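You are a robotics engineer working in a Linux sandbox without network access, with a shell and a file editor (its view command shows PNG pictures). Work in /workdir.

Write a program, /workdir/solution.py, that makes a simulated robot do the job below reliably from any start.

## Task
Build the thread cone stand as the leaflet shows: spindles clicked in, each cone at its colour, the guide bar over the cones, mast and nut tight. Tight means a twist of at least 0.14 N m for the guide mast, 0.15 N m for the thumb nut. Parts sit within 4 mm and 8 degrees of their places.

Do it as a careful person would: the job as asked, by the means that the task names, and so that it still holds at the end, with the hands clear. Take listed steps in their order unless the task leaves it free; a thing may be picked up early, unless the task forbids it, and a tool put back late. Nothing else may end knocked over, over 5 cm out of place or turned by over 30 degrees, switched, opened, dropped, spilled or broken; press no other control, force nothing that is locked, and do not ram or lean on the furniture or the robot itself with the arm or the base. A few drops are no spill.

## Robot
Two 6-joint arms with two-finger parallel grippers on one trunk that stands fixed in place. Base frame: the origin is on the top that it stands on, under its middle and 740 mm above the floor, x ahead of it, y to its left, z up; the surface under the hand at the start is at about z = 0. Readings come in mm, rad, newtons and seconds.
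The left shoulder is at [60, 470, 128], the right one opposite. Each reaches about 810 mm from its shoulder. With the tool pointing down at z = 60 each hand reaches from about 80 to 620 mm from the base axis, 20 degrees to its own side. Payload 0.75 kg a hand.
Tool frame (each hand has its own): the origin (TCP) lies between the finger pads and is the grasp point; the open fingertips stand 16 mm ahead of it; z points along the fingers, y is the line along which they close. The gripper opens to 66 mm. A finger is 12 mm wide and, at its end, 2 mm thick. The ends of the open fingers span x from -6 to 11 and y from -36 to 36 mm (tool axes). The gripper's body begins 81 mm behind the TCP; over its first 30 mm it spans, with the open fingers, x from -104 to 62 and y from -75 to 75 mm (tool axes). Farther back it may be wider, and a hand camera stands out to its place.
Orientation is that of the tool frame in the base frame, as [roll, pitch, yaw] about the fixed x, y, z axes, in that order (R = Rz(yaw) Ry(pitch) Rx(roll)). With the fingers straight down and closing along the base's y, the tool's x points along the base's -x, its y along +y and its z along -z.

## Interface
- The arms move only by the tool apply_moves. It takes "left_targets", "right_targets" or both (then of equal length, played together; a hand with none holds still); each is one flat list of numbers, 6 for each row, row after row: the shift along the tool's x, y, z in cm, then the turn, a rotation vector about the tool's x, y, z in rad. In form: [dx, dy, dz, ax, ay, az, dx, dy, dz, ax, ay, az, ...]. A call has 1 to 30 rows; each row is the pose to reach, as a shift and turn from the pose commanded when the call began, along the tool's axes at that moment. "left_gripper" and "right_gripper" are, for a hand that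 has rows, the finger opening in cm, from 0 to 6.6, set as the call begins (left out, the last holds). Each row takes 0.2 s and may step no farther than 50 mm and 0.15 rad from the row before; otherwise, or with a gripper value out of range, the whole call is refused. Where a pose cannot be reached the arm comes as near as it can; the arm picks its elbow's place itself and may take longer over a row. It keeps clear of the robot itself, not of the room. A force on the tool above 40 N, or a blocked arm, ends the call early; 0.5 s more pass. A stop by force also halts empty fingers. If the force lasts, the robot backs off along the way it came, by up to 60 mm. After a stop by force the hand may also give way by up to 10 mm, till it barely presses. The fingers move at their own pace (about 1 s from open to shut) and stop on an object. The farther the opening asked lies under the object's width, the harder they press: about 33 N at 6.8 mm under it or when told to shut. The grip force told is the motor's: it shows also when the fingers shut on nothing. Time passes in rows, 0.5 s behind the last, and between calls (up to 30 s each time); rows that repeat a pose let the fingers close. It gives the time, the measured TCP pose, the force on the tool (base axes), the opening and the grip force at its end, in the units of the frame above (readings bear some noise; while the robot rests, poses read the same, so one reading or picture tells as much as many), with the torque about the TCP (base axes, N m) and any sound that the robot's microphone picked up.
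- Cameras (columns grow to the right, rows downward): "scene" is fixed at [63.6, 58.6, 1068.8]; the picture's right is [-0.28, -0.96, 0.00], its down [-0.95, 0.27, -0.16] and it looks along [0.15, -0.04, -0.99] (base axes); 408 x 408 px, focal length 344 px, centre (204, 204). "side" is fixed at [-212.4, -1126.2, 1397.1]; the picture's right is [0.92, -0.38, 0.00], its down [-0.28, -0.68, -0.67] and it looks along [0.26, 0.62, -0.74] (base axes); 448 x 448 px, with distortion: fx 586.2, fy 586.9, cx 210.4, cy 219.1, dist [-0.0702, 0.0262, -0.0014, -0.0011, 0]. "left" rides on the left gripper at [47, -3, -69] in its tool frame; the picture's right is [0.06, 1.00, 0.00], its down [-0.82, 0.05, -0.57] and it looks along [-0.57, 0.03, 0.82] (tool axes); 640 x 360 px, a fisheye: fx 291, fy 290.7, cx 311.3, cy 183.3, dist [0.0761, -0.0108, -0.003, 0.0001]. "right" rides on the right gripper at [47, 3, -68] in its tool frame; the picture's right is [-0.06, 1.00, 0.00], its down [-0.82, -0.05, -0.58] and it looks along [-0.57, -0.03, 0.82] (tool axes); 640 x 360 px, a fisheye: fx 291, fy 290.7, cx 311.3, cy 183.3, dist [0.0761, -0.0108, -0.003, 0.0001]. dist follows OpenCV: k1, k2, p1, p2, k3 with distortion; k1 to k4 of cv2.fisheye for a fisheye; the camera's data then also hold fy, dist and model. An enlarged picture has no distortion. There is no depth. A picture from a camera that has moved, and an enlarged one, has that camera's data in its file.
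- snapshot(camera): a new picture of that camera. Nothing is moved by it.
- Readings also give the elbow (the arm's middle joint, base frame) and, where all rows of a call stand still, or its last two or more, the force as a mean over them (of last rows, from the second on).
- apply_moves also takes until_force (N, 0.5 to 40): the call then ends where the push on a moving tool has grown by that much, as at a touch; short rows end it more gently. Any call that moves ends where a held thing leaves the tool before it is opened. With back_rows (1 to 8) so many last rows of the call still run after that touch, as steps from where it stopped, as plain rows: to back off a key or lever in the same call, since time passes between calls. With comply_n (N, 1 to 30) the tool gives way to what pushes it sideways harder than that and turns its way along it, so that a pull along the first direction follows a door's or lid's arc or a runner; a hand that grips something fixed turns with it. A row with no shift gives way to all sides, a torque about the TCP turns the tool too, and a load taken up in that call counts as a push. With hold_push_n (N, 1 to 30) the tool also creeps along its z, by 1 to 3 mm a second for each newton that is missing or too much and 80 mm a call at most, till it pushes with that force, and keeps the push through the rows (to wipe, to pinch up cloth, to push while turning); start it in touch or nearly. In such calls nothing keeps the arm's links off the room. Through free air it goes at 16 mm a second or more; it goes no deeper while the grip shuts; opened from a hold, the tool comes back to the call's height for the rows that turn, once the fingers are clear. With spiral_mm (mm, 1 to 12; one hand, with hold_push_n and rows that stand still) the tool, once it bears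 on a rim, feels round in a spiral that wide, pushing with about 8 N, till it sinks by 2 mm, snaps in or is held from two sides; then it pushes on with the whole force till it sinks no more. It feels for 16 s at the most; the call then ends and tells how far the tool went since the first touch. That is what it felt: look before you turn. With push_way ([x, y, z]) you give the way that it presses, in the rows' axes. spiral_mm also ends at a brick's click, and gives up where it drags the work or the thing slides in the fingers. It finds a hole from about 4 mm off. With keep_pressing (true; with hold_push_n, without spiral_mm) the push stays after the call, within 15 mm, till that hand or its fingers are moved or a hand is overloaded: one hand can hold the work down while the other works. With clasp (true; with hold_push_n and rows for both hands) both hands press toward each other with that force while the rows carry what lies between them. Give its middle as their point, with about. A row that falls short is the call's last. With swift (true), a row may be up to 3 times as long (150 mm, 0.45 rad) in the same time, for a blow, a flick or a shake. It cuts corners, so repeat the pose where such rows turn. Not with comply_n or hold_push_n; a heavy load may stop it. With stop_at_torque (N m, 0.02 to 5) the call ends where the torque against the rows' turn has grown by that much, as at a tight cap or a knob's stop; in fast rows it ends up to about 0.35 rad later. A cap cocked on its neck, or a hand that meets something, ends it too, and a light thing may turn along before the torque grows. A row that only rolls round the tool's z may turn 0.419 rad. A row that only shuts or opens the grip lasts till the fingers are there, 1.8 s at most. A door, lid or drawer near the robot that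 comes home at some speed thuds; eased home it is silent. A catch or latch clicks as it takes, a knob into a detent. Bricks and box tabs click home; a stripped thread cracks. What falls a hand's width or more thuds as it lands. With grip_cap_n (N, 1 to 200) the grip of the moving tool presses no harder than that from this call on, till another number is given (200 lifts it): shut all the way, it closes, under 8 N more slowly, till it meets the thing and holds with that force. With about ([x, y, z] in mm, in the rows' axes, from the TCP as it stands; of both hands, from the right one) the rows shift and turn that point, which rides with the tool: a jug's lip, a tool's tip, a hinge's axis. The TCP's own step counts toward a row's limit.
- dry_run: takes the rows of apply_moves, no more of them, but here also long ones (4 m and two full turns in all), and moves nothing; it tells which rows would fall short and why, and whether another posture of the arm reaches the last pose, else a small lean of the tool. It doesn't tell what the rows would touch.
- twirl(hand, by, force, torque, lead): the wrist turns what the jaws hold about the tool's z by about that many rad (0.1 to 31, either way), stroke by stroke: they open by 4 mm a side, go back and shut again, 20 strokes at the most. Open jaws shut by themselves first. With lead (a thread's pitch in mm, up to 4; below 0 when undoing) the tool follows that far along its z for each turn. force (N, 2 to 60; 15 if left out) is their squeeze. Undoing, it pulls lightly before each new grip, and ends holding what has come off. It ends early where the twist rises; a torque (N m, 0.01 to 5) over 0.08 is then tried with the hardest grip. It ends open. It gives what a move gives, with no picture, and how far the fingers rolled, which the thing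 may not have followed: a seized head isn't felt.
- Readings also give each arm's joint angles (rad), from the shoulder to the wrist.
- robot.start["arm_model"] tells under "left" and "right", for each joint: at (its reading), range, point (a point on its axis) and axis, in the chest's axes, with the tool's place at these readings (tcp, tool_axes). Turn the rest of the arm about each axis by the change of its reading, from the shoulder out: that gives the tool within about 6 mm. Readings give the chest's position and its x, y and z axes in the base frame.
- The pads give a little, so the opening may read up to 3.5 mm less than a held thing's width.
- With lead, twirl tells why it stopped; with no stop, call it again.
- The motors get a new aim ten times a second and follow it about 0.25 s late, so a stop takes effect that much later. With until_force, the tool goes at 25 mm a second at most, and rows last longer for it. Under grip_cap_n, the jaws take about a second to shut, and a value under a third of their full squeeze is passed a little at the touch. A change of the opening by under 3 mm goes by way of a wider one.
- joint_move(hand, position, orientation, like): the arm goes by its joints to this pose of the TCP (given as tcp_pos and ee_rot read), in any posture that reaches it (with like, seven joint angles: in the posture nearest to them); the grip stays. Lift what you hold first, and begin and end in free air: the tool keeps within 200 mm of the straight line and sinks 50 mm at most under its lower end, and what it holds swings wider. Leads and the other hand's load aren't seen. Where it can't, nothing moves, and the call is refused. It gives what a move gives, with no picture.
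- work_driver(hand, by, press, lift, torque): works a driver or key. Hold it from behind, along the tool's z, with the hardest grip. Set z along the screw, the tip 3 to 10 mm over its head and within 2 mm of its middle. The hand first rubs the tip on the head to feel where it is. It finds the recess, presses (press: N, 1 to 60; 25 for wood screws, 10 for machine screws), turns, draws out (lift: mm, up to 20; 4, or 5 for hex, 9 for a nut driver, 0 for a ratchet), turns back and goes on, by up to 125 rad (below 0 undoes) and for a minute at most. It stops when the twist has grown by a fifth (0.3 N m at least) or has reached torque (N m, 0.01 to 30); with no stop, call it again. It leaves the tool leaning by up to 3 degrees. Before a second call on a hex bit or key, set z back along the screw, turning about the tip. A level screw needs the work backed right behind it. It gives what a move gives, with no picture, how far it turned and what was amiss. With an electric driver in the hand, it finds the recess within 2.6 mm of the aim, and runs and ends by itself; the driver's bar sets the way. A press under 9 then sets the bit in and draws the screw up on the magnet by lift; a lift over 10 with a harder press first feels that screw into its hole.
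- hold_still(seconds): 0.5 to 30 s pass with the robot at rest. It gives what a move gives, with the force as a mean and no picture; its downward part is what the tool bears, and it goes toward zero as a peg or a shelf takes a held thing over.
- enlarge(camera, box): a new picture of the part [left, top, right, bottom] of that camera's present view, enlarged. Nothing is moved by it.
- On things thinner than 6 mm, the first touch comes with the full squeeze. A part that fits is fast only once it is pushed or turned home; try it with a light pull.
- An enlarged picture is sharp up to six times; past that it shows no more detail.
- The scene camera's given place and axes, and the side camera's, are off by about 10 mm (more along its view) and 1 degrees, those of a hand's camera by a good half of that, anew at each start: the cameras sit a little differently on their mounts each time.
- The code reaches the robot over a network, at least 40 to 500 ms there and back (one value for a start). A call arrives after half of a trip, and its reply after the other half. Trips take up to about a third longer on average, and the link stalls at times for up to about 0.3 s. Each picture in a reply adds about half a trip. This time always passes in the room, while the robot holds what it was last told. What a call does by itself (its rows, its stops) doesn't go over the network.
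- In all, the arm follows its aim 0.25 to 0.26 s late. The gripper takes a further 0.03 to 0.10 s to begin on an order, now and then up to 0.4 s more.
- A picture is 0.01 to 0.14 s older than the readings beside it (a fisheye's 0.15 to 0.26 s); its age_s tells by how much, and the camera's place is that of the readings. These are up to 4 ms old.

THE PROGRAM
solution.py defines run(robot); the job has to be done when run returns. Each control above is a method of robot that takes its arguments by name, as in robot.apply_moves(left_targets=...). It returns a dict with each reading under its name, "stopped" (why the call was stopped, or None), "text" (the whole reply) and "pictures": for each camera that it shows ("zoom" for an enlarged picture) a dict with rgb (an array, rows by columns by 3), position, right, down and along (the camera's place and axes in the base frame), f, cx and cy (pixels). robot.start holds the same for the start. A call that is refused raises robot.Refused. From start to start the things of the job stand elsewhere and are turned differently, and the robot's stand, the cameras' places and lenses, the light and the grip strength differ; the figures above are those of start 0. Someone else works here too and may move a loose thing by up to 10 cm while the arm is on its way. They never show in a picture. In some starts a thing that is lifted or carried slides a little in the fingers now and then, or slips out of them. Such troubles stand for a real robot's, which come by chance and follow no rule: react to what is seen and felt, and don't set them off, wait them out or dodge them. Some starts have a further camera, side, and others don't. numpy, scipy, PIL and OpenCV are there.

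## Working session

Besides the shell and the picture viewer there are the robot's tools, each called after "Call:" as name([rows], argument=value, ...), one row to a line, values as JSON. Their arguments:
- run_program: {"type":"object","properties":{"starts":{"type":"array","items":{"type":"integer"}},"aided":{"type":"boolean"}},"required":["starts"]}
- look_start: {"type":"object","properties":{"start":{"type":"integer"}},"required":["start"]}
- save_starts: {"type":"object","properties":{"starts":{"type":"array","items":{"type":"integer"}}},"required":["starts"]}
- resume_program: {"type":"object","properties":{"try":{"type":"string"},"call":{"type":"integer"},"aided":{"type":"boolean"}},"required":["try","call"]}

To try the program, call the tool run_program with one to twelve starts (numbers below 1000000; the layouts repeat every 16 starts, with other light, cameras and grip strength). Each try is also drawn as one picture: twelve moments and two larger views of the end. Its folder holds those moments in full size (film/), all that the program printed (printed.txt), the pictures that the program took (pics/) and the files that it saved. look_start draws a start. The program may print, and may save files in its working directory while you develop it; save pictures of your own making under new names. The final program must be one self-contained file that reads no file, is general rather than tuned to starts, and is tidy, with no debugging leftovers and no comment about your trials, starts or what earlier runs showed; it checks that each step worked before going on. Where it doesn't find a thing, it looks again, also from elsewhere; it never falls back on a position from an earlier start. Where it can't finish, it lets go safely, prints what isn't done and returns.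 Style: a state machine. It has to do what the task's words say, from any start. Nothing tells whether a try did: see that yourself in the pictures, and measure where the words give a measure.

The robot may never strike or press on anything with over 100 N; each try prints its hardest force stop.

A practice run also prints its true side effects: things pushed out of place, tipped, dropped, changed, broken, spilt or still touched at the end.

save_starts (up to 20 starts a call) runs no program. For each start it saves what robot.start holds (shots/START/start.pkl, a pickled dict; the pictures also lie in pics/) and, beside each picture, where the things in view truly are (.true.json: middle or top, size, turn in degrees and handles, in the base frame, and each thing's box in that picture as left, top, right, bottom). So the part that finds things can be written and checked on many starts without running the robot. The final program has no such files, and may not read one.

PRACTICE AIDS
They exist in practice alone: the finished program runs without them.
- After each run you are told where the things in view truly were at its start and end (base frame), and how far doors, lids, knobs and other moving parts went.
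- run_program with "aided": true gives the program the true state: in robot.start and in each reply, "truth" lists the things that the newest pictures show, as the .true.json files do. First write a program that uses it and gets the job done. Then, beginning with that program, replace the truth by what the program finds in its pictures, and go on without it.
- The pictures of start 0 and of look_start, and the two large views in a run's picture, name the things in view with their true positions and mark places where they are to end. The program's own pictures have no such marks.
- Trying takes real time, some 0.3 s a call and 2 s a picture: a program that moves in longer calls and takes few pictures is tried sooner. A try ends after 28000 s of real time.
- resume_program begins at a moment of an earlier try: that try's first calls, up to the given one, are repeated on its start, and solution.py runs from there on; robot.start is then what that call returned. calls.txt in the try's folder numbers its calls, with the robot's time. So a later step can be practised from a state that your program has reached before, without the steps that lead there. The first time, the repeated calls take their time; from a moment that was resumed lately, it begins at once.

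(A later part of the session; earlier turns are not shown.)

```bash
cd /workdir && ls -la . src dev && cat build.sh
```

```text
.:
total 120
drwxr-xr-x  9 agent agent  4096 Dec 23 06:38 .
drwxr-xr-x 22 root  root   4096 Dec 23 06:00 ..
-rwxr-xr-x  1 agent agent   206 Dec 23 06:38 build.sh
drwxr-xr-x  2 agent agent  4096 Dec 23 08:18 dev
drwxr-xr-x  2 agent agent  4096 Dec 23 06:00 pics
drwxr-xr-x 25 agent agent  4096 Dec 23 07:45 runs
drwxr-xr-x 18 agent agent  4096 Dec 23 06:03 shots
-rw-r--r--  1 agent agent 70093 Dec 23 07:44 solution.py
drwxr-xr-x  2 agent agent  4096 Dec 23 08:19 src
drwxr-xr-x  3 agent agent  4096 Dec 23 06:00 start0
drwxr-xr-x  2 agent agent  4096 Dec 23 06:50 tmp

dev:
total 240
drwxr-xr-x 2 agent agent  4096 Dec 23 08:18 .
drwxr-xr-x 9 agent agent  4096 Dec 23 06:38 ..
-rw-r--r-- 1 agent agent  1707 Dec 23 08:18 core.py
-rw-r--r-- 1 agent agent   703 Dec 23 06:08 e1.py
-rw-r--r-- 1 agent agent  1334 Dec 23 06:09 e2.py
-rw-r--r-- 1 agent agent  1649 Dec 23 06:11 e3.py
-rw-r--r-- 1 agent agent  1082 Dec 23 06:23 e4.py
-rw-r--r-- 1 agent agent  1324 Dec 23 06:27 e5.py
-rw-r--r-- 1 agent agent   662 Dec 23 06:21 kin.py
-rw-r--r-- 1 agent agent  1105 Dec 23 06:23 kin2.py
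-rw-r--r-- 1 agent agent   914 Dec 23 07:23 plot.py
-rw-r--r-- 1 agent agent   463 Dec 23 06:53 sh.py
-rw-r--r-- 1 agent agent  1521 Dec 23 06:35 t1.py
-rw-r--r-- 1 agent agent   745 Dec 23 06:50 t2.py
-rw-r--r-- 1 agent agent   803 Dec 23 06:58 t3.py
-rw-r--r-- 1 agent agent  2823 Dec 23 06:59 t4.py
-rw-r--r-- 1 agent agent  4351 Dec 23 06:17 trk.py
-rw-r--r-- 1 agent agent  2159 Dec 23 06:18 trk2.py
-rw-r--r-- 1 agent agent  3762 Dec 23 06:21 trk3.py
-rw-r--r-- 1 agent agent   970 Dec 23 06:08 v1.py
-rw-r--r-- 1 agent agent  1432 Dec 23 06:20 v10.py
-rw-r--r-- 1 agent agent  1790 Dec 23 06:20 v11.py
-rw-r--r-- 1 agent agent   792 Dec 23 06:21 v12.py
-rw-r--r-- 1 agent agent  1897 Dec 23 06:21 v13.py
-rw-r--r-- 1 agent agent   781 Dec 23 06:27 v14.py
-rw-r--r-- 1 agent agent   587 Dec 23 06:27 v15.py
-rw-r--r-- 1 agent agent   411 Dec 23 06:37 v16.py
-rw-r--r-- 1 agent agent   423 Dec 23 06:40 v17.py
-rw-r--r-- 1 agent agent  2773 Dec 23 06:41 v18.py
-rw-r--r-- 1 agent agent   369 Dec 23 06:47 v19.py
-rw-r--r-- 1 agent agent   845 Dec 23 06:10 v2.py
-rw-r--r-- 1 agent agent  1137 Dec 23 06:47 v20.py
-rw-r--r-- 1 agent agent   948 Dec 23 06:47 v21.py
-rw-r--r-- 1 agent agent  1024 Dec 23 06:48 v22.py
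-rw-r--r-- 1 agent agent  2593 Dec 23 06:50 v23.py
-rw-r--r-- 1 agent agent   702 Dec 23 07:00 v24.py
-rw-r--r-- 1 agent agent   486 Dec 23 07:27 v25.py
-rw-r--r-- 1 agent agent  1069 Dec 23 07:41 v26.py
-rw-r--r-- 1 agent agent   266 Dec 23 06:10 v3.py
-rw-r--r-- 1 agent agent   879 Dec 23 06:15 v4.py
-rw-r--r-- 1 agent agent  2053 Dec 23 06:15 v5.py
-rw-r--r-- 1 agent agent   825 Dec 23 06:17 v6.py
-rw-r--r-- 1 agent agent   733 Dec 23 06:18 v7.py
-rw-r--r-- 1 agent agent   627 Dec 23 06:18 v8.py
-rw-r--r-- 1 agent agent  1260 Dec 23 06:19 v9.py
-rw-r--r-- 1 agent agent   784 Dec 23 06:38 x1.py
-rw-r--r-- 1 agent agent  1414 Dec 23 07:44 x10.py
-rw-r--r-- 1 agent agent  2034 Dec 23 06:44 x2.py
-rw-r--r-- 1 agent agent  1326 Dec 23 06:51 x3.py
-rw-r--r-- 1 agent agent   703 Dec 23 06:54 x4.py
-rw-r--r-- 1 agent agent  1460 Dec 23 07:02 x5.py
-rw-r--r-- 1 agent agent  1143 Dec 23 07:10 x6.py
-rw-r--r-- 1 agent agent  1774 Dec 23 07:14 x7.py
-rw-r--r-- 1 agent agent  1545 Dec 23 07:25 x8.py
-rw-r--r-- 1 agent agent   967 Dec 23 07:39 x9.py
-rw-r--r-- 1 agent agent 11564 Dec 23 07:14 xl.py
-rw-r--r-- 1 agent agent  2706 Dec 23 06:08 xlib.py

src:
total 92
drwxr-xr-x 2 agent agent  4096 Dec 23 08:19 .
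drwxr-xr-x 9 agent agent  4096 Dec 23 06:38 ..
-rw-r--r-- 1 agent agent   824 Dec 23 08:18 a_head.py
-rw-r--r-- 1 agent agent  7051 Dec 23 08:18 b_geom.py
-rw-r--r-- 1 agent agent 16215 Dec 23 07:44 c_arm.py
-rw-r--r-- 1 agent agent 12743 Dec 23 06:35 d_locate.py
-rw-r--r-- 1 agent agent  2549 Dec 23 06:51 e_fingers.py
-rw-r--r-- 1 agent agent  7355 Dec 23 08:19 f_room.py
-rw-r--r-- 1 agent agent 15436 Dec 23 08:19 g_shapes.py
-rw-r--r-- 1 agent agent 11786 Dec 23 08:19 h_layout.py
#!/bin/bash
# build.sh [experiment files...] : concatenates src (and experiments) into solution.py
cd /workdir; cat src/*.py "$@" > solution.py; python -c "import ast;ast.parse(open('solution.py').read())"
```

```bash
cd /workdir && cat src/a_head.py src/b_geom.py
```

```text
"""Builds the thread cone stand: mast, spindles, adapters, cones, guide bar and thumb nut.

Lengths are in mm, angles in rad, forces in N. Poses are 4 x 4 matrices.
"""

import cv2
import numpy as np
from scipy.linalg import block_diag
from scipy.ndimage import gaussian_filter1d
from scipy.optimize import least_squares
from scipy.spatial.transform import Rotation

# ---------------------------------------------------------------- the kit

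MAT_TOP = 9.0
MAT_HALF = np.array([150.0, 400.0])
MAT_COLOUR = np.array([68.0, 84.0, 68.0])
BASE_TOP = 25.0
BASE_HALF = np.array([50.0, 155.0])
BASE_COLOUR = np.array([135.0, 152.0, 128.0])
SEATS = (118.0, 50.0, -50.0, -118.0)
RACK_HOLES = (-67.5, -22.5, 22.5, 67.5)
THREAD_COLOURS = {"cream": (215, 190, 140), "amber": (205, 140, 40), "red": (125, 35, 45), "black": (42, 38, 35)}


# ---------------------------------------------------------------- geometry

UP = np.array([0.0, 0.0, 1.0])
DOWN = np.diag([-1.0, 1.0, -1.0])


def unit(v):
    v = np.asarray(v, float)
    return v / np.maximum(np.linalg.norm(v, axis=-1, keepdims=True), 1e-12)


def length(v):
    return np.linalg.norm(v, axis=-1)


def turn(vector):
    """Rotation matrices of rotation vectors."""
    vector = np.array(vector, float)
    return Rotation.from_rotvec(vector.reshape(-1, 3)).as_matrix().reshape(vector.shape + (3,))


def turn_vector(R):
    return Rotation.from_matrix(np.array(R).reshape(-1, 3, 3)).as_rotvec().reshape(R.shape[:-1])


def about(axis, angle):
    """Rotation matrices about a coordinate axis (0, 1 or 2)."""
    angle = np.asarray(angle, float)
    i, j = (axis + 1) % 3, (axis + 2) % 3
    R = np.zeros(angle.shape + (3, 3))
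    R[..., axis, axis] = 1
    R[..., i, i] = R[..., j, j] = np.cos(angle)
    R[..., j, i] = np.sin(angle)
    R[..., i, j] = -np.sin(angle)
    return R


def pose(R=np.eye(3), p=(0, 0, 0)):
    R, p = np.asarray(R, float), np.asarray(p, float)
    T = np.zeros(np.broadcast_shapes(R.shape[:-2], p.shape[:-1]) + (4, 4))
    T[..., :3, :3], T[..., :3, 3], T[..., 3, 3] = R, p, 1
    return T


def inverse(T):
    Rt = np.swapaxes(T[..., :3, :3], -1, -2)
    return pose(Rt, -(Rt @ T[..., :3, 3:])[..., 0])


def carry(T, points):
    """Points (n, 3), or a single point, carried by one pose or by a stack of poses."""
    points = np.asarray(points, float)
    if points.ndim == 1:
        return T[..., :3, :3] @ points + T[..., :3, 3]
    return points @ np.swapaxes(T[..., :3, :3], -1, -2) + T[..., None, :3, 3]


def shifted(T, shift):
    return pose(T[..., :3, :3], T[..., :3, 3] + shift)


def backed(T, distance):
    """The tool's pose drawn back along its fingers."""
    return T @ pose(p=-distance * UP)


def nudged(T, x):
    """T shifted by x[:3] and turned about its own origin by x[3:], both in world axes."""
    x = np.asarray(x, float)
    return pose(turn(x[..., 3:]) @ T[..., :3, :3], T[..., :3, 3] + x[..., :3])


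def difference(A, B):
    """The x for which nudged(B, x) is A."""
    R = A[..., :3, :3] @ np.swapaxes(B[..., :3, :3], -1, -2)
    return np.concatenate([A[..., :3, 3] - B[..., :3, 3], turn_vector(R)], -1)


def blend(A, B, share):
    return nudged(A, np.multiply.outer(share, difference(B, A)))


def flat_pose(x, y, yaw, z=0.0):
    return pose(about(2, yaw), (x, y, z))


def yaw_of(T):
    return np.arctan2(T[1, 0], T[0, 0])


def axis_pose(foot, axis):
    """The pose at foot whose z is axis, turned no more than that needs."""
    axis = unit(axis)
    hinge = np.cross(UP, axis)
    hinge = unit(hinge) if length(hinge) > 1e-9 else np.array([1.0, 0.0, 0.0])
    return pose(turn(hinge * np.arccos(np.clip(axis[2], -1, 1))), foot)


def tilt_of(T):
    return np.arccos(np.clip(T[..., 2, 2], -1, 1))


def grid(*axes):
    return np.stack(np.meshgrid(*axes, indexing="ij"), -1).reshape(-1, len(axes)).astype(float)


def span(half, step):
    n = int(round(half / step))
    return np.arange(-n, n + 1) * step


def nearest_rotation(M):
    u, _, v = np.linalg.svd(M)
    return u @ v


def sample(image, uv):
    """The image's values at an array of pixel positions."""
    flat = np.asarray(uv, np.float32).reshape(-1, 2)
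    count = len(flat)
    maps = np.zeros((count // 1024 + 1, 1024, 2), np.float32)
    maps.reshape(-1, 2)[:count] = flat
    values = cv2.remap(image, maps, None, cv2.INTER_LINEAR, borderMode=cv2.BORDER_REPLICATE)
    return values.reshape((-1,) + image.shape[2:])[:count].reshape(uv.shape[:-1] + image.shape[2:])


def summit(before, peak, after):
    """Where the parabola through three equally spaced values peaks, in steps from the middle."""
    return np.clip(0.5 * (before - after) / np.minimum(before - 2 * peak + after, -1e-9), -1, 1)


class View:
    """A picture with its lens and its pose (x right, y down, z along the view)."""

    def __init__(self, picture):
        self.rgb = np.asarray(picture["rgb"], np.float32)
        self.size = np.array(self.rgb.shape[1::-1])
        self.focal = np.array([picture["f"], picture.get("fy", picture["f"])], float)
        self.centre = np.array([picture["cx"], picture["cy"]], float)
        self.fisheye = np.array(picture["dist"], float) if picture.get("model") == "fisheye" else None
        axes = np.column_stack([picture[name] for name in ("right", "down", "along")])
        self.told = pose(nearest_rotation(axes), picture["position"])
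        self.T = self.told
        self.cache = {}
        self.hand = None
        self.covers = []

    @property
    def eye(self):
        return self.T[:3, 3]

    def project(self, points, T=None):
        T = self.T if T is None else T
        return self.lens((np.asarray(points, float) - T[:3, 3]) @ T[:3, :3])

    def lens(self, local):
        if self.fisheye is None:
            return local[..., :2] / np.maximum(local[..., 2:], 1e-3) * self.focal + self.centre
        off = np.maximum(np.hypot(local[..., 0], local[..., 1]), 1e-9)
        bent = self.bend(np.minimum(np.arctan2(off, local[..., 2]), 1.6))
        return local[..., :2] * (bent / off)[..., None] * self.focal + self.centre

    def bend(self, angle):
        return angle * np.polyval(np.r_[self.fisheye[::-1], 1], angle ** 2)

    def rays(self, uv):
        xy = (np.asarray(uv, float) - self.centre) / self.focal
        if self.fisheye is None:
            local = np.concatenate([xy, np.ones_like(xy[..., :1])], -1)
        else:
            angles = np.linspace(0, 1.5, 300)
            angle = np.interp(length(xy), self.bend(angles), angles)[..., None]
            local = np.concatenate([unit(xy) * np.sin(angle), np.cos(angle)], -1)
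        return unit(local) @ self.T[:3, :3].T

    def on_level(self, uv, z):
        rays = self.rays(uv)
        return self.eye + rays * ((z - self.eye[2]) / np.minimum(rays[..., 2:], -1e-3))

    def inside(self, uv, margin=0.0):
        return ((uv >= margin) & (uv <= self.size - 1 - margin)).all(-1)

    def hidden(self, points):
        """Whether the fingers of the camera's own hand, or one of the covering solids, hide the points."""
        hidden = fingers_hide(*self.hand, self.eye, points) if self.hand else np.zeros(len(points), bool)
        sight = unit(points - self.eye)
        for shape, T in self.covers:
            near = ~hidden & (length(np.cross(sight, carry(T, shape.middle) - self.eye)) < shape.reach + 1)
            if near.any():
                hidden[near] = shape.hides(carry(inverse(T), self.eye), carry(inverse(T), points[near]), 0.3)
        return hidden

    def scale(self, point):
        """Pixels to a millimetre at that point."""
        return self.focal[0] / length(point - self.eye)

    def from_above(self, T, x, y):
        """The picture laid on the x-y plane of T, at the given coordinates (rows, columns)."""
        uv = self.project(carry(T, grid(x, y, [0.0]))).reshape(len(x), len(y), 2)
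        return sample(self.rgb, uv), self.inside(uv)
```

```bash
cd /workdir && cat src/c_arm.py
```

```text
# ---------------------------------------------------------------- arms

class Trouble(Exception):
    """A step did not work out; the state machine looks again and decides anew."""


class Linkage:
    """Nominal kinematics of one arm. Angles: base, shoulder, elbow, roll, pitch, spin."""

    JOINTS = [0, 1, 3, 4, 5, 6]

    def __init__(self, model, chest):
        points = np.array(model["point"], float)[self.JOINTS] + chest
        axes = np.array(model["axis"], float)[self.JOINTS]
        tcp = np.array(model["tcp"], float) + chest
        self.shoulder, elbow, wrist = points[1], points[2], points[4]
        self.upper, self.fore, self.hand = length(elbow - self.shoulder), length(wrist - elbow), length(tcp - wrist)
        self.sign = np.ones(6)
        self.sign[[0, 3, 5]] = np.sign([axes[0, 2], axes[3] @ (wrist - elbow), axes[5] @ (tcp - wrist)])
        q = np.array(model["at"])[self.JOINTS] * self.sign
        outward = (elbow - self.shoulder) @ about(2, q[0])
        self.crank = np.arctan2(outward[0], outward[2]) - q[1]
        self.limits = np.sort(np.array(model["range"], float)[self.JOINTS] * self.sign[:, None], axis=1)
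        self.start = pose(nearest_rotation(np.array(model["tool_axes"], float).T), tcp)

    def forward(self, q):
        """The tool's pose, the elbow and the wrist."""
        base = about(2, q[..., 0])
        elbow = self.shoulder + (base @ about(1, q[..., 1] + self.crank))[..., 2] * self.upper
        fore = base @ about(1, q[..., 1] + q[..., 2])
        wrist = elbow + fore[..., 2] * self.fore
        R = fore @ about(2, q[..., 3]) @ about(1, q[..., 4]) @ about(2, q[..., 5])
        return pose(R, wrist + R[..., 2] * self.hand), elbow, wrist

    def backward(self, T):
        w = T[..., :3, 3] - T[..., :3, 2] * self.hand - self.shoulder
        out = np.hypot(w[..., 0], w[..., 1])
        cosine = (out ** 2 + w[..., 2] ** 2 - self.upper ** 2 - self.fore ** 2) / (2 * self.upper * self.fore)
        bend = np.arccos(np.clip(cosine, -1, 1))
        lift = np.arctan2(out, w[..., 2]) - np.arctan2(self.fore * np.sin(bend), self.upper + self.fore * np.cos(bend))
        base = np.arctan2(w[..., 1], w[..., 0])
        M = np.swapaxes(about(2, base) @ about(1, lift + bend), -1, -2) @ T[..., :3, :3]
        return np.stack([base, lift - self.crank, bend + self.crank, np.arctan2(M[..., 1, 2], M[..., 0, 2]),
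                         np.arccos(np.clip(M[..., 2, 2], -1, 1)), np.arctan2(M[..., 2, 1], -M[..., 2, 0])], -1)

    def jacobian(self, q):
        """How the tool shifts and turns (rows) with each joint (columns)."""
        moved = self.forward(q + 1e-5 * np.eye(6))[0]
        return difference(moved, self.forward(q)[0]).T / 1e-5

    def weight(self, q):
        """Rough torques of the arm's own weight on each joint, in N m."""
        T, elbow, wrist = self.forward(q)
        base = about(2, q[..., 0])
        fore = unit(wrist - elbow)
        pitch = (base @ about(1, q[..., 1] + q[..., 2]) @ about(2, q[..., 3]))[..., 1]
        masses = [(0.8, (self.shoulder + elbow) / 2), (0.7, (elbow + wrist) / 2), (0.75, carry(T, [-15, 0, -105]))]
        joints = [(base[..., 1], self.shoulder, 0), (base[..., 1], elbow, 1), (fore, wrist, 2), (pitch, wrist, 2)]
        torques = np.zeros(q.shape)
        for k, (axis, origin, first) in enumerate(joints):
            for mass, middle in masses[first:]:
                torques[..., k + 1] += (np.cross(middle - origin, -0.00981 * mass * UP) * axis).sum(-1)
        return torques

    def slack(self, q):
        """How far (rad) a posture stays from the joints' limits and from the singular postures."""
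        room = np.minimum(q - self.limits[:, 0], self.limits[:, 1] - q).min(-1)
        return np.minimum(room, np.minimum(q[..., 2] - self.crank - 0.12, q[..., 4] - 0.12))


class Calibration:
    """Where tool and camera truly are for given readings, learnt from located pictures.

    Parameters: joint offsets (6), sag under weight (4), shift and tilt of the arm's foot (5),
    shift and turn of the camera on its mount (6).
    """

    SPREAD = np.r_[[0.04, 0.03, 0.03, 0.05, 0.05, 0.06], [0.002, 0.004, 0.008, 0.008],
                   [25, 25, 8, 0.004, 0.004], [8, 6, 8, 0.012, 0.012, 0.012]]
    USUAL = np.r_[np.zeros(6), [0, -0.002, -0.005, -0.004], np.zeros(11)]
    SCATTER = np.r_[[0.25] * 3, [0.0007] * 3]

    def __init__(self, linkage, camera):
        self.linkage = linkage
        self.told_mount = inverse(linkage.start) @ camera
        self.theta = self.USUAL.copy()
        self.cov = np.diag(self.SPREAD ** 2)
        self.sightings = []
        self.mount_sighting = None

    def foot(self, theta):
        shoulder = pose(p=self.linkage.shoulder)
        return nudged(shoulder, np.r_[theta[10:15], 0]) @ inverse(shoulder)

    def bias(self, q, theta):
        return theta[:6] + np.r_[0, theta[6:10], 0] * self.linkage.weight(q)

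    def tool(self, q, theta=None):
        theta = self.theta if theta is None else theta
        return self.foot(theta) @ self.linkage.forward(q + self.bias(q, theta))[0]

    def mount(self, theta=None):
        return nudged(self.told_mount, (self.theta if theta is None else theta)[15:])

    def camera(self, q, theta=None):
        return self.tool(q, theta) @ self.mount(theta)

    def posture(self, T):
        """The readings at which the tool truly has the pose T."""
        q = self.linkage.backward(inverse(self.foot(self.theta)) @ T)
        return q - self.bias(q - self.theta[:6], self.theta)

    def doubt(self, q):
        """Covariance of the camera's predicted pose."""
        here = self.camera(q)
        J = np.array([difference(self.camera(q, self.theta + step), here) for step in np.diag(self.SPREAD) * 1e-3])
        J = J.T / (self.SPREAD * 1e-3)
        return J @ self.cov @ J.T + np.diag((2 * self.SCATTER) ** 2)

    @staticmethod
    def root(information, scatter):
        capped = information - information @ np.linalg.solve(information + np.diag(scatter ** -2.0), information)
        values, vectors = np.linalg.eigh((capped + capped.T) / 2)
        return (vectors * np.sqrt(np.maximum(values, 0))).T

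    def learn_mount(self, mount, information):
        self.mount_sighting = (mount, self.root(information, np.r_[[0.15] * 3, [0.002] * 3]))
        self.refit()

    def learn(self, q, camera, information):
        """Takes in a located picture; it replaces an older one from nearly the same posture."""
        self.sightings = [s for s in self.sightings if np.abs(s[0] - q).max() > 0.08]
        self.sightings.append((q, camera, self.root(information, self.SCATTER)))
        self.refit()

    def refit(self):
        def misfits(theta):
            rows = []
            if self.sightings:
                q, cameras, roots = (np.array(column) for column in zip(*self.sightings))
                rows.append((roots @ difference(self.camera(q, theta), cameras)[..., None])[..., 0])
            if self.mount_sighting:
                mount, root = self.mount_sighting
                rows.append([root @ difference(self.mount(theta), mount)])
            return np.concatenate(rows)

        for repeat in range(4):
            r = misfits(self.theta)
            J = np.stack([misfits(self.theta + step) - r for step in np.diag(self.SPREAD) * 1e-4], -1) / 1e-4
            trust = 1 / np.sqrt(1 + (r ** 2).sum(1) / 20) if repeat else np.ones(len(r))
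            J, r = (J * trust[:, None, None]).reshape(-1, len(self.theta)), (r * trust[:, None]).ravel()
            H = J.T @ J + np.eye(len(self.theta))
            self.theta = self.theta - np.linalg.solve(H, J.T @ r + (self.theta - self.USUAL) / self.SPREAD) * self.SPREAD
        self.cov = np.linalg.inv(H) * np.outer(self.SPREAD, self.SPREAD)


class Link:
    """The connection to the robot; it keeps the newest readings."""

    def __init__(self, robot):
        self.robot = robot
        self.readings = robot.start
        self.heard = ""

    def call(self, control, **arguments):
        try:
            reply = getattr(self.robot, control)(**arguments)
        except self.robot.Refused as refusal:
            raise Trouble(f"{control} was refused: {refusal}") from refusal
        if "time_s" in reply:
            self.readings = reply
            self.heard += str(reply.get("sound") or "")
        return reply

    def picture(self, camera, box=None):
        if box is None:
            return View(self.call("snapshot", camera=camera)["pictures"][camera])
        return View(self.call("enlarge", camera=camera, box=[int(round(edge)) for edge in box])["pictures"]["zoom"])


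class Arm:
    """One arm: moves to true poses, making up for the joints' lag behind their commands."""

    STIFFNESS = np.array([60.0, 330.0, 250.0, 20.0, 100.0, 10.0])
    READING_NOISE = np.r_[[0.12] * 3, [0.0009] * 3, [0.0005] * 6]

    def __init__(self, link, side):
        start = link.robot.start
        self.link, self.side = link, side
        self.linkage = Linkage(start["arm_model"][side], np.array(start["chest position"], float))
        self.lens = View(start["pictures"][side])
        self.calibration = Calibration(self.linkage, self.lens.told)
        self.correction = np.eye(4)
        self.learnt_lag = np.zeros((2, 6))
        self.newest = (None, None)
        self.forget_command()

    def read(self, name):
        return np.array(self.link.readings[f"{self.side}_{name}"], float)

    @property
    def q(self):
        """The posture: the joints' coarse readings, refined by the tool's."""
        if self.newest[0] is not self.link.readings:
            q = self.read("joint angles")[Linkage.JOINTS] * self.linkage.sign
            told = pose(Rotation.from_euler("xyz", self.read("ee_rot")).as_matrix(), self.read("tcp_pos"))
            misfit = np.r_[difference(told, self.linkage.forward(q)[0]), np.zeros(6)] / self.READING_NOISE
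            J = np.r_[self.linkage.jacobian(q), np.eye(6)] / self.READING_NOISE[:, None]
            self.newest = (self.link.readings, q + np.linalg.lstsq(J, misfit, rcond=None)[0])
        return self.newest[1].copy()

    @property
    def width(self):
        return float(self.read("width"))

    @property
    def force(self):
        return self.read("wrist_force")

    @property
    def tool(self):
        return self.tool_at(self.q)

    def tool_at(self, q):
        return self.correction @ self.calibration.tool(q)

    def posture(self, T):
        return self.calibration.posture(inverse(self.correction) @ T)

    def lag(self, q):
        """Command minus reading, for each joint when it moves backward (row 0) and forward (row 1)."""
        load = self.linkage.weight(q)
        back = np.array([-3.5, -13.0 - 5.7 * load[1], -11.0, -4.0, -5.0, -6.0])
        forth = np.array([3.5, 3.0 - 1.2 * load[1], 2.0, 4.0, 7.0, 6.0])
        return np.array([back, forth]) / 1000 + self.learnt_lag

    def forget_command(self):
        """After the robot has moved by its own rules, the command is only roughly known."""
        self.middle = self.lag(self.q).mean(0)
        self.command = self.relaxed = self.q + self.middle
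        self.command_known = False

    def renew_command(self):
        """Sets the command anew where the arm stands. Only for free air."""
        self.forget_command()
        T = self.linkage.forward(self.command)[0]
        self.link.call("joint_move", hand=self.side, position=T[:3, 3].tolist(),
                       orientation=Rotation.from_matrix(T[:3, :3]).as_euler("xyz").tolist(),
                       like=np.insert(self.command * self.linkage.sign, 2, 0).tolist())
        self.command_known = True

    def send(self, commands, grip=None, rest=1, **options):
        """Plays joint commands as rows, in as many calls as that takes. False if it was stopped."""
        rows = []
        for aim in commands:
            last = rows[-1] if rows else self.command
            step = difference(self.linkage.forward(aim)[0], self.linkage.forward(last)[0])
            pieces = int(max(length(step[:3]) / 44, length(step[3:]) / 0.135)) + 1
            rows += [last + (aim - last) * (i + 1) / pieces for i in range(pieces)]
        rows += [rows[-1] if rows else self.command] * rest
        for first in range(0, len(rows), 30):
            batch = np.array(rows[first:first + 30])
            steps = inverse(self.linkage.forward(self.command)[0]) @ self.linkage.forward(batch)[0]
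            targets = np.c_[steps[:, :3, 3] / 10, turn_vector(steps[:, :3, :3])]
            arguments = {f"{self.side}_targets": targets.ravel().tolist(), **options}
            if grip is not None and first == 0:
                arguments[f"{self.side}_gripper"] = float(np.clip(grip / 10, 0, 6.6))
            reply = self.link.call("apply_moves", **arguments)
            self.command = batch[-1]
            if reply["stopped"]:
                self.forget_command()
                return False
        return True

    def follow(self, path, grip=None, free=True, **options):
        """Runs through postures (as read). In free air, what is left over at the end teaches the lag."""
        at = self.q
        commands, command, heading = [], self.command, np.zeros(6, int)
        for q in path:
            moves = np.abs(q - at) > 0.0018
            heading = np.where(moves, np.sign(q - at), heading).astype(int)
            at = np.where(moves | (heading * (q - at) > 0), q, at)
            back, forth = self.lag(q)
            command = np.select([heading > 0, heading < 0], [at + forth, at + back], command)
            commands.append(command)
        if not self.send(commands, grip, **options):
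            raise Trouble(f"the {self.side} arm was stopped: {self.link.readings['stopped']}")
        if free and self.command_known:
            for joint in np.nonzero(heading)[0]:
                self.learnt_lag[int(heading[joint] > 0), joint] += 0.25 * np.clip((at - self.q)[joint], -0.01, 0.01)
        lag = self.lag(self.q)
        self.middle = lag.mean(0)
        if free:
            self.middle = np.where(heading, (self.middle + self.command - self.q - heading * (lag[1] - lag[0]) / 2) / 2, self.middle)
        self.relaxed = self.q + self.middle

    def line(self, T, step=12.0):
        """Postures on the straight way to the pose T."""
        way = difference(T, self.tool)
        count = int(max(length(way[:3]) / step, length(way[3:]) / 0.1)) + 1
        return self.posture(blend(self.tool, T, np.arange(1, count + 1) / count))

    def glide(self, T, step=12.0, **options):
        path = self.line(T, step)
        if self.linkage.slack(path).min() < 0 or np.abs(np.diff(np.r_[[self.q], path], axis=0)).max() > 0.6:
            raise Trouble(f"the {self.side} arm cannot reach there")
        self.follow(path, **options)

    def steer(self, point, shift, twist=np.zeros(3), push=0.0):
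        """One small step that shifts a point (given in the tool's frame) and presses down on it.
        The wrist sticks and jumps, so it joins in only to turn the tool by a notable twist."""
        q = self.q
        J = self.linkage.jacobian(q)
        J[:3] += np.cross(J[3:].T, self.tool[:3, :3] @ point).T
        joints = 6 if length(twist) > 0.02 else 3
        weights = np.r_[1, 1, 1, 200, 200, 200][:joints]
        step = np.zeros(6)
        step[:joints] = 0.8 * np.linalg.lstsq(np.r_[J[:joints, :joints] * weights[:, None], 10 * np.eye(joints)],
                                              np.r_[np.r_[shift, twist][:joints] * weights, np.zeros(joints)], rcond=None)[0]
        load = -push * J[2] / 1000 / self.STIFFNESS
        back, forth = self.lag(q)
        way = np.clip(np.r_[(step + load)[:3], step[3:]] * np.maximum(length(J[:3].T), 150) / 0.7, -1, 1)
        self.relaxed = np.where(np.arange(6) < joints, q + step + self.middle, self.relaxed)
        if not self.send([self.relaxed + load + 0.33 * way * (forth - back)], rest=0):
            raise Trouble(f"the {self.side} arm was stopped: {self.link.readings['stopped']}")
        if not push:
            self.middle[:joints] += 0.5 * np.clip(step - (self.q - q), -0.004, 0.004)[:joints]

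    def fingers(self, opening, force=200.0, rows=6):
        self.send([], opening, rest=rows, grip_cap_n=force)
```

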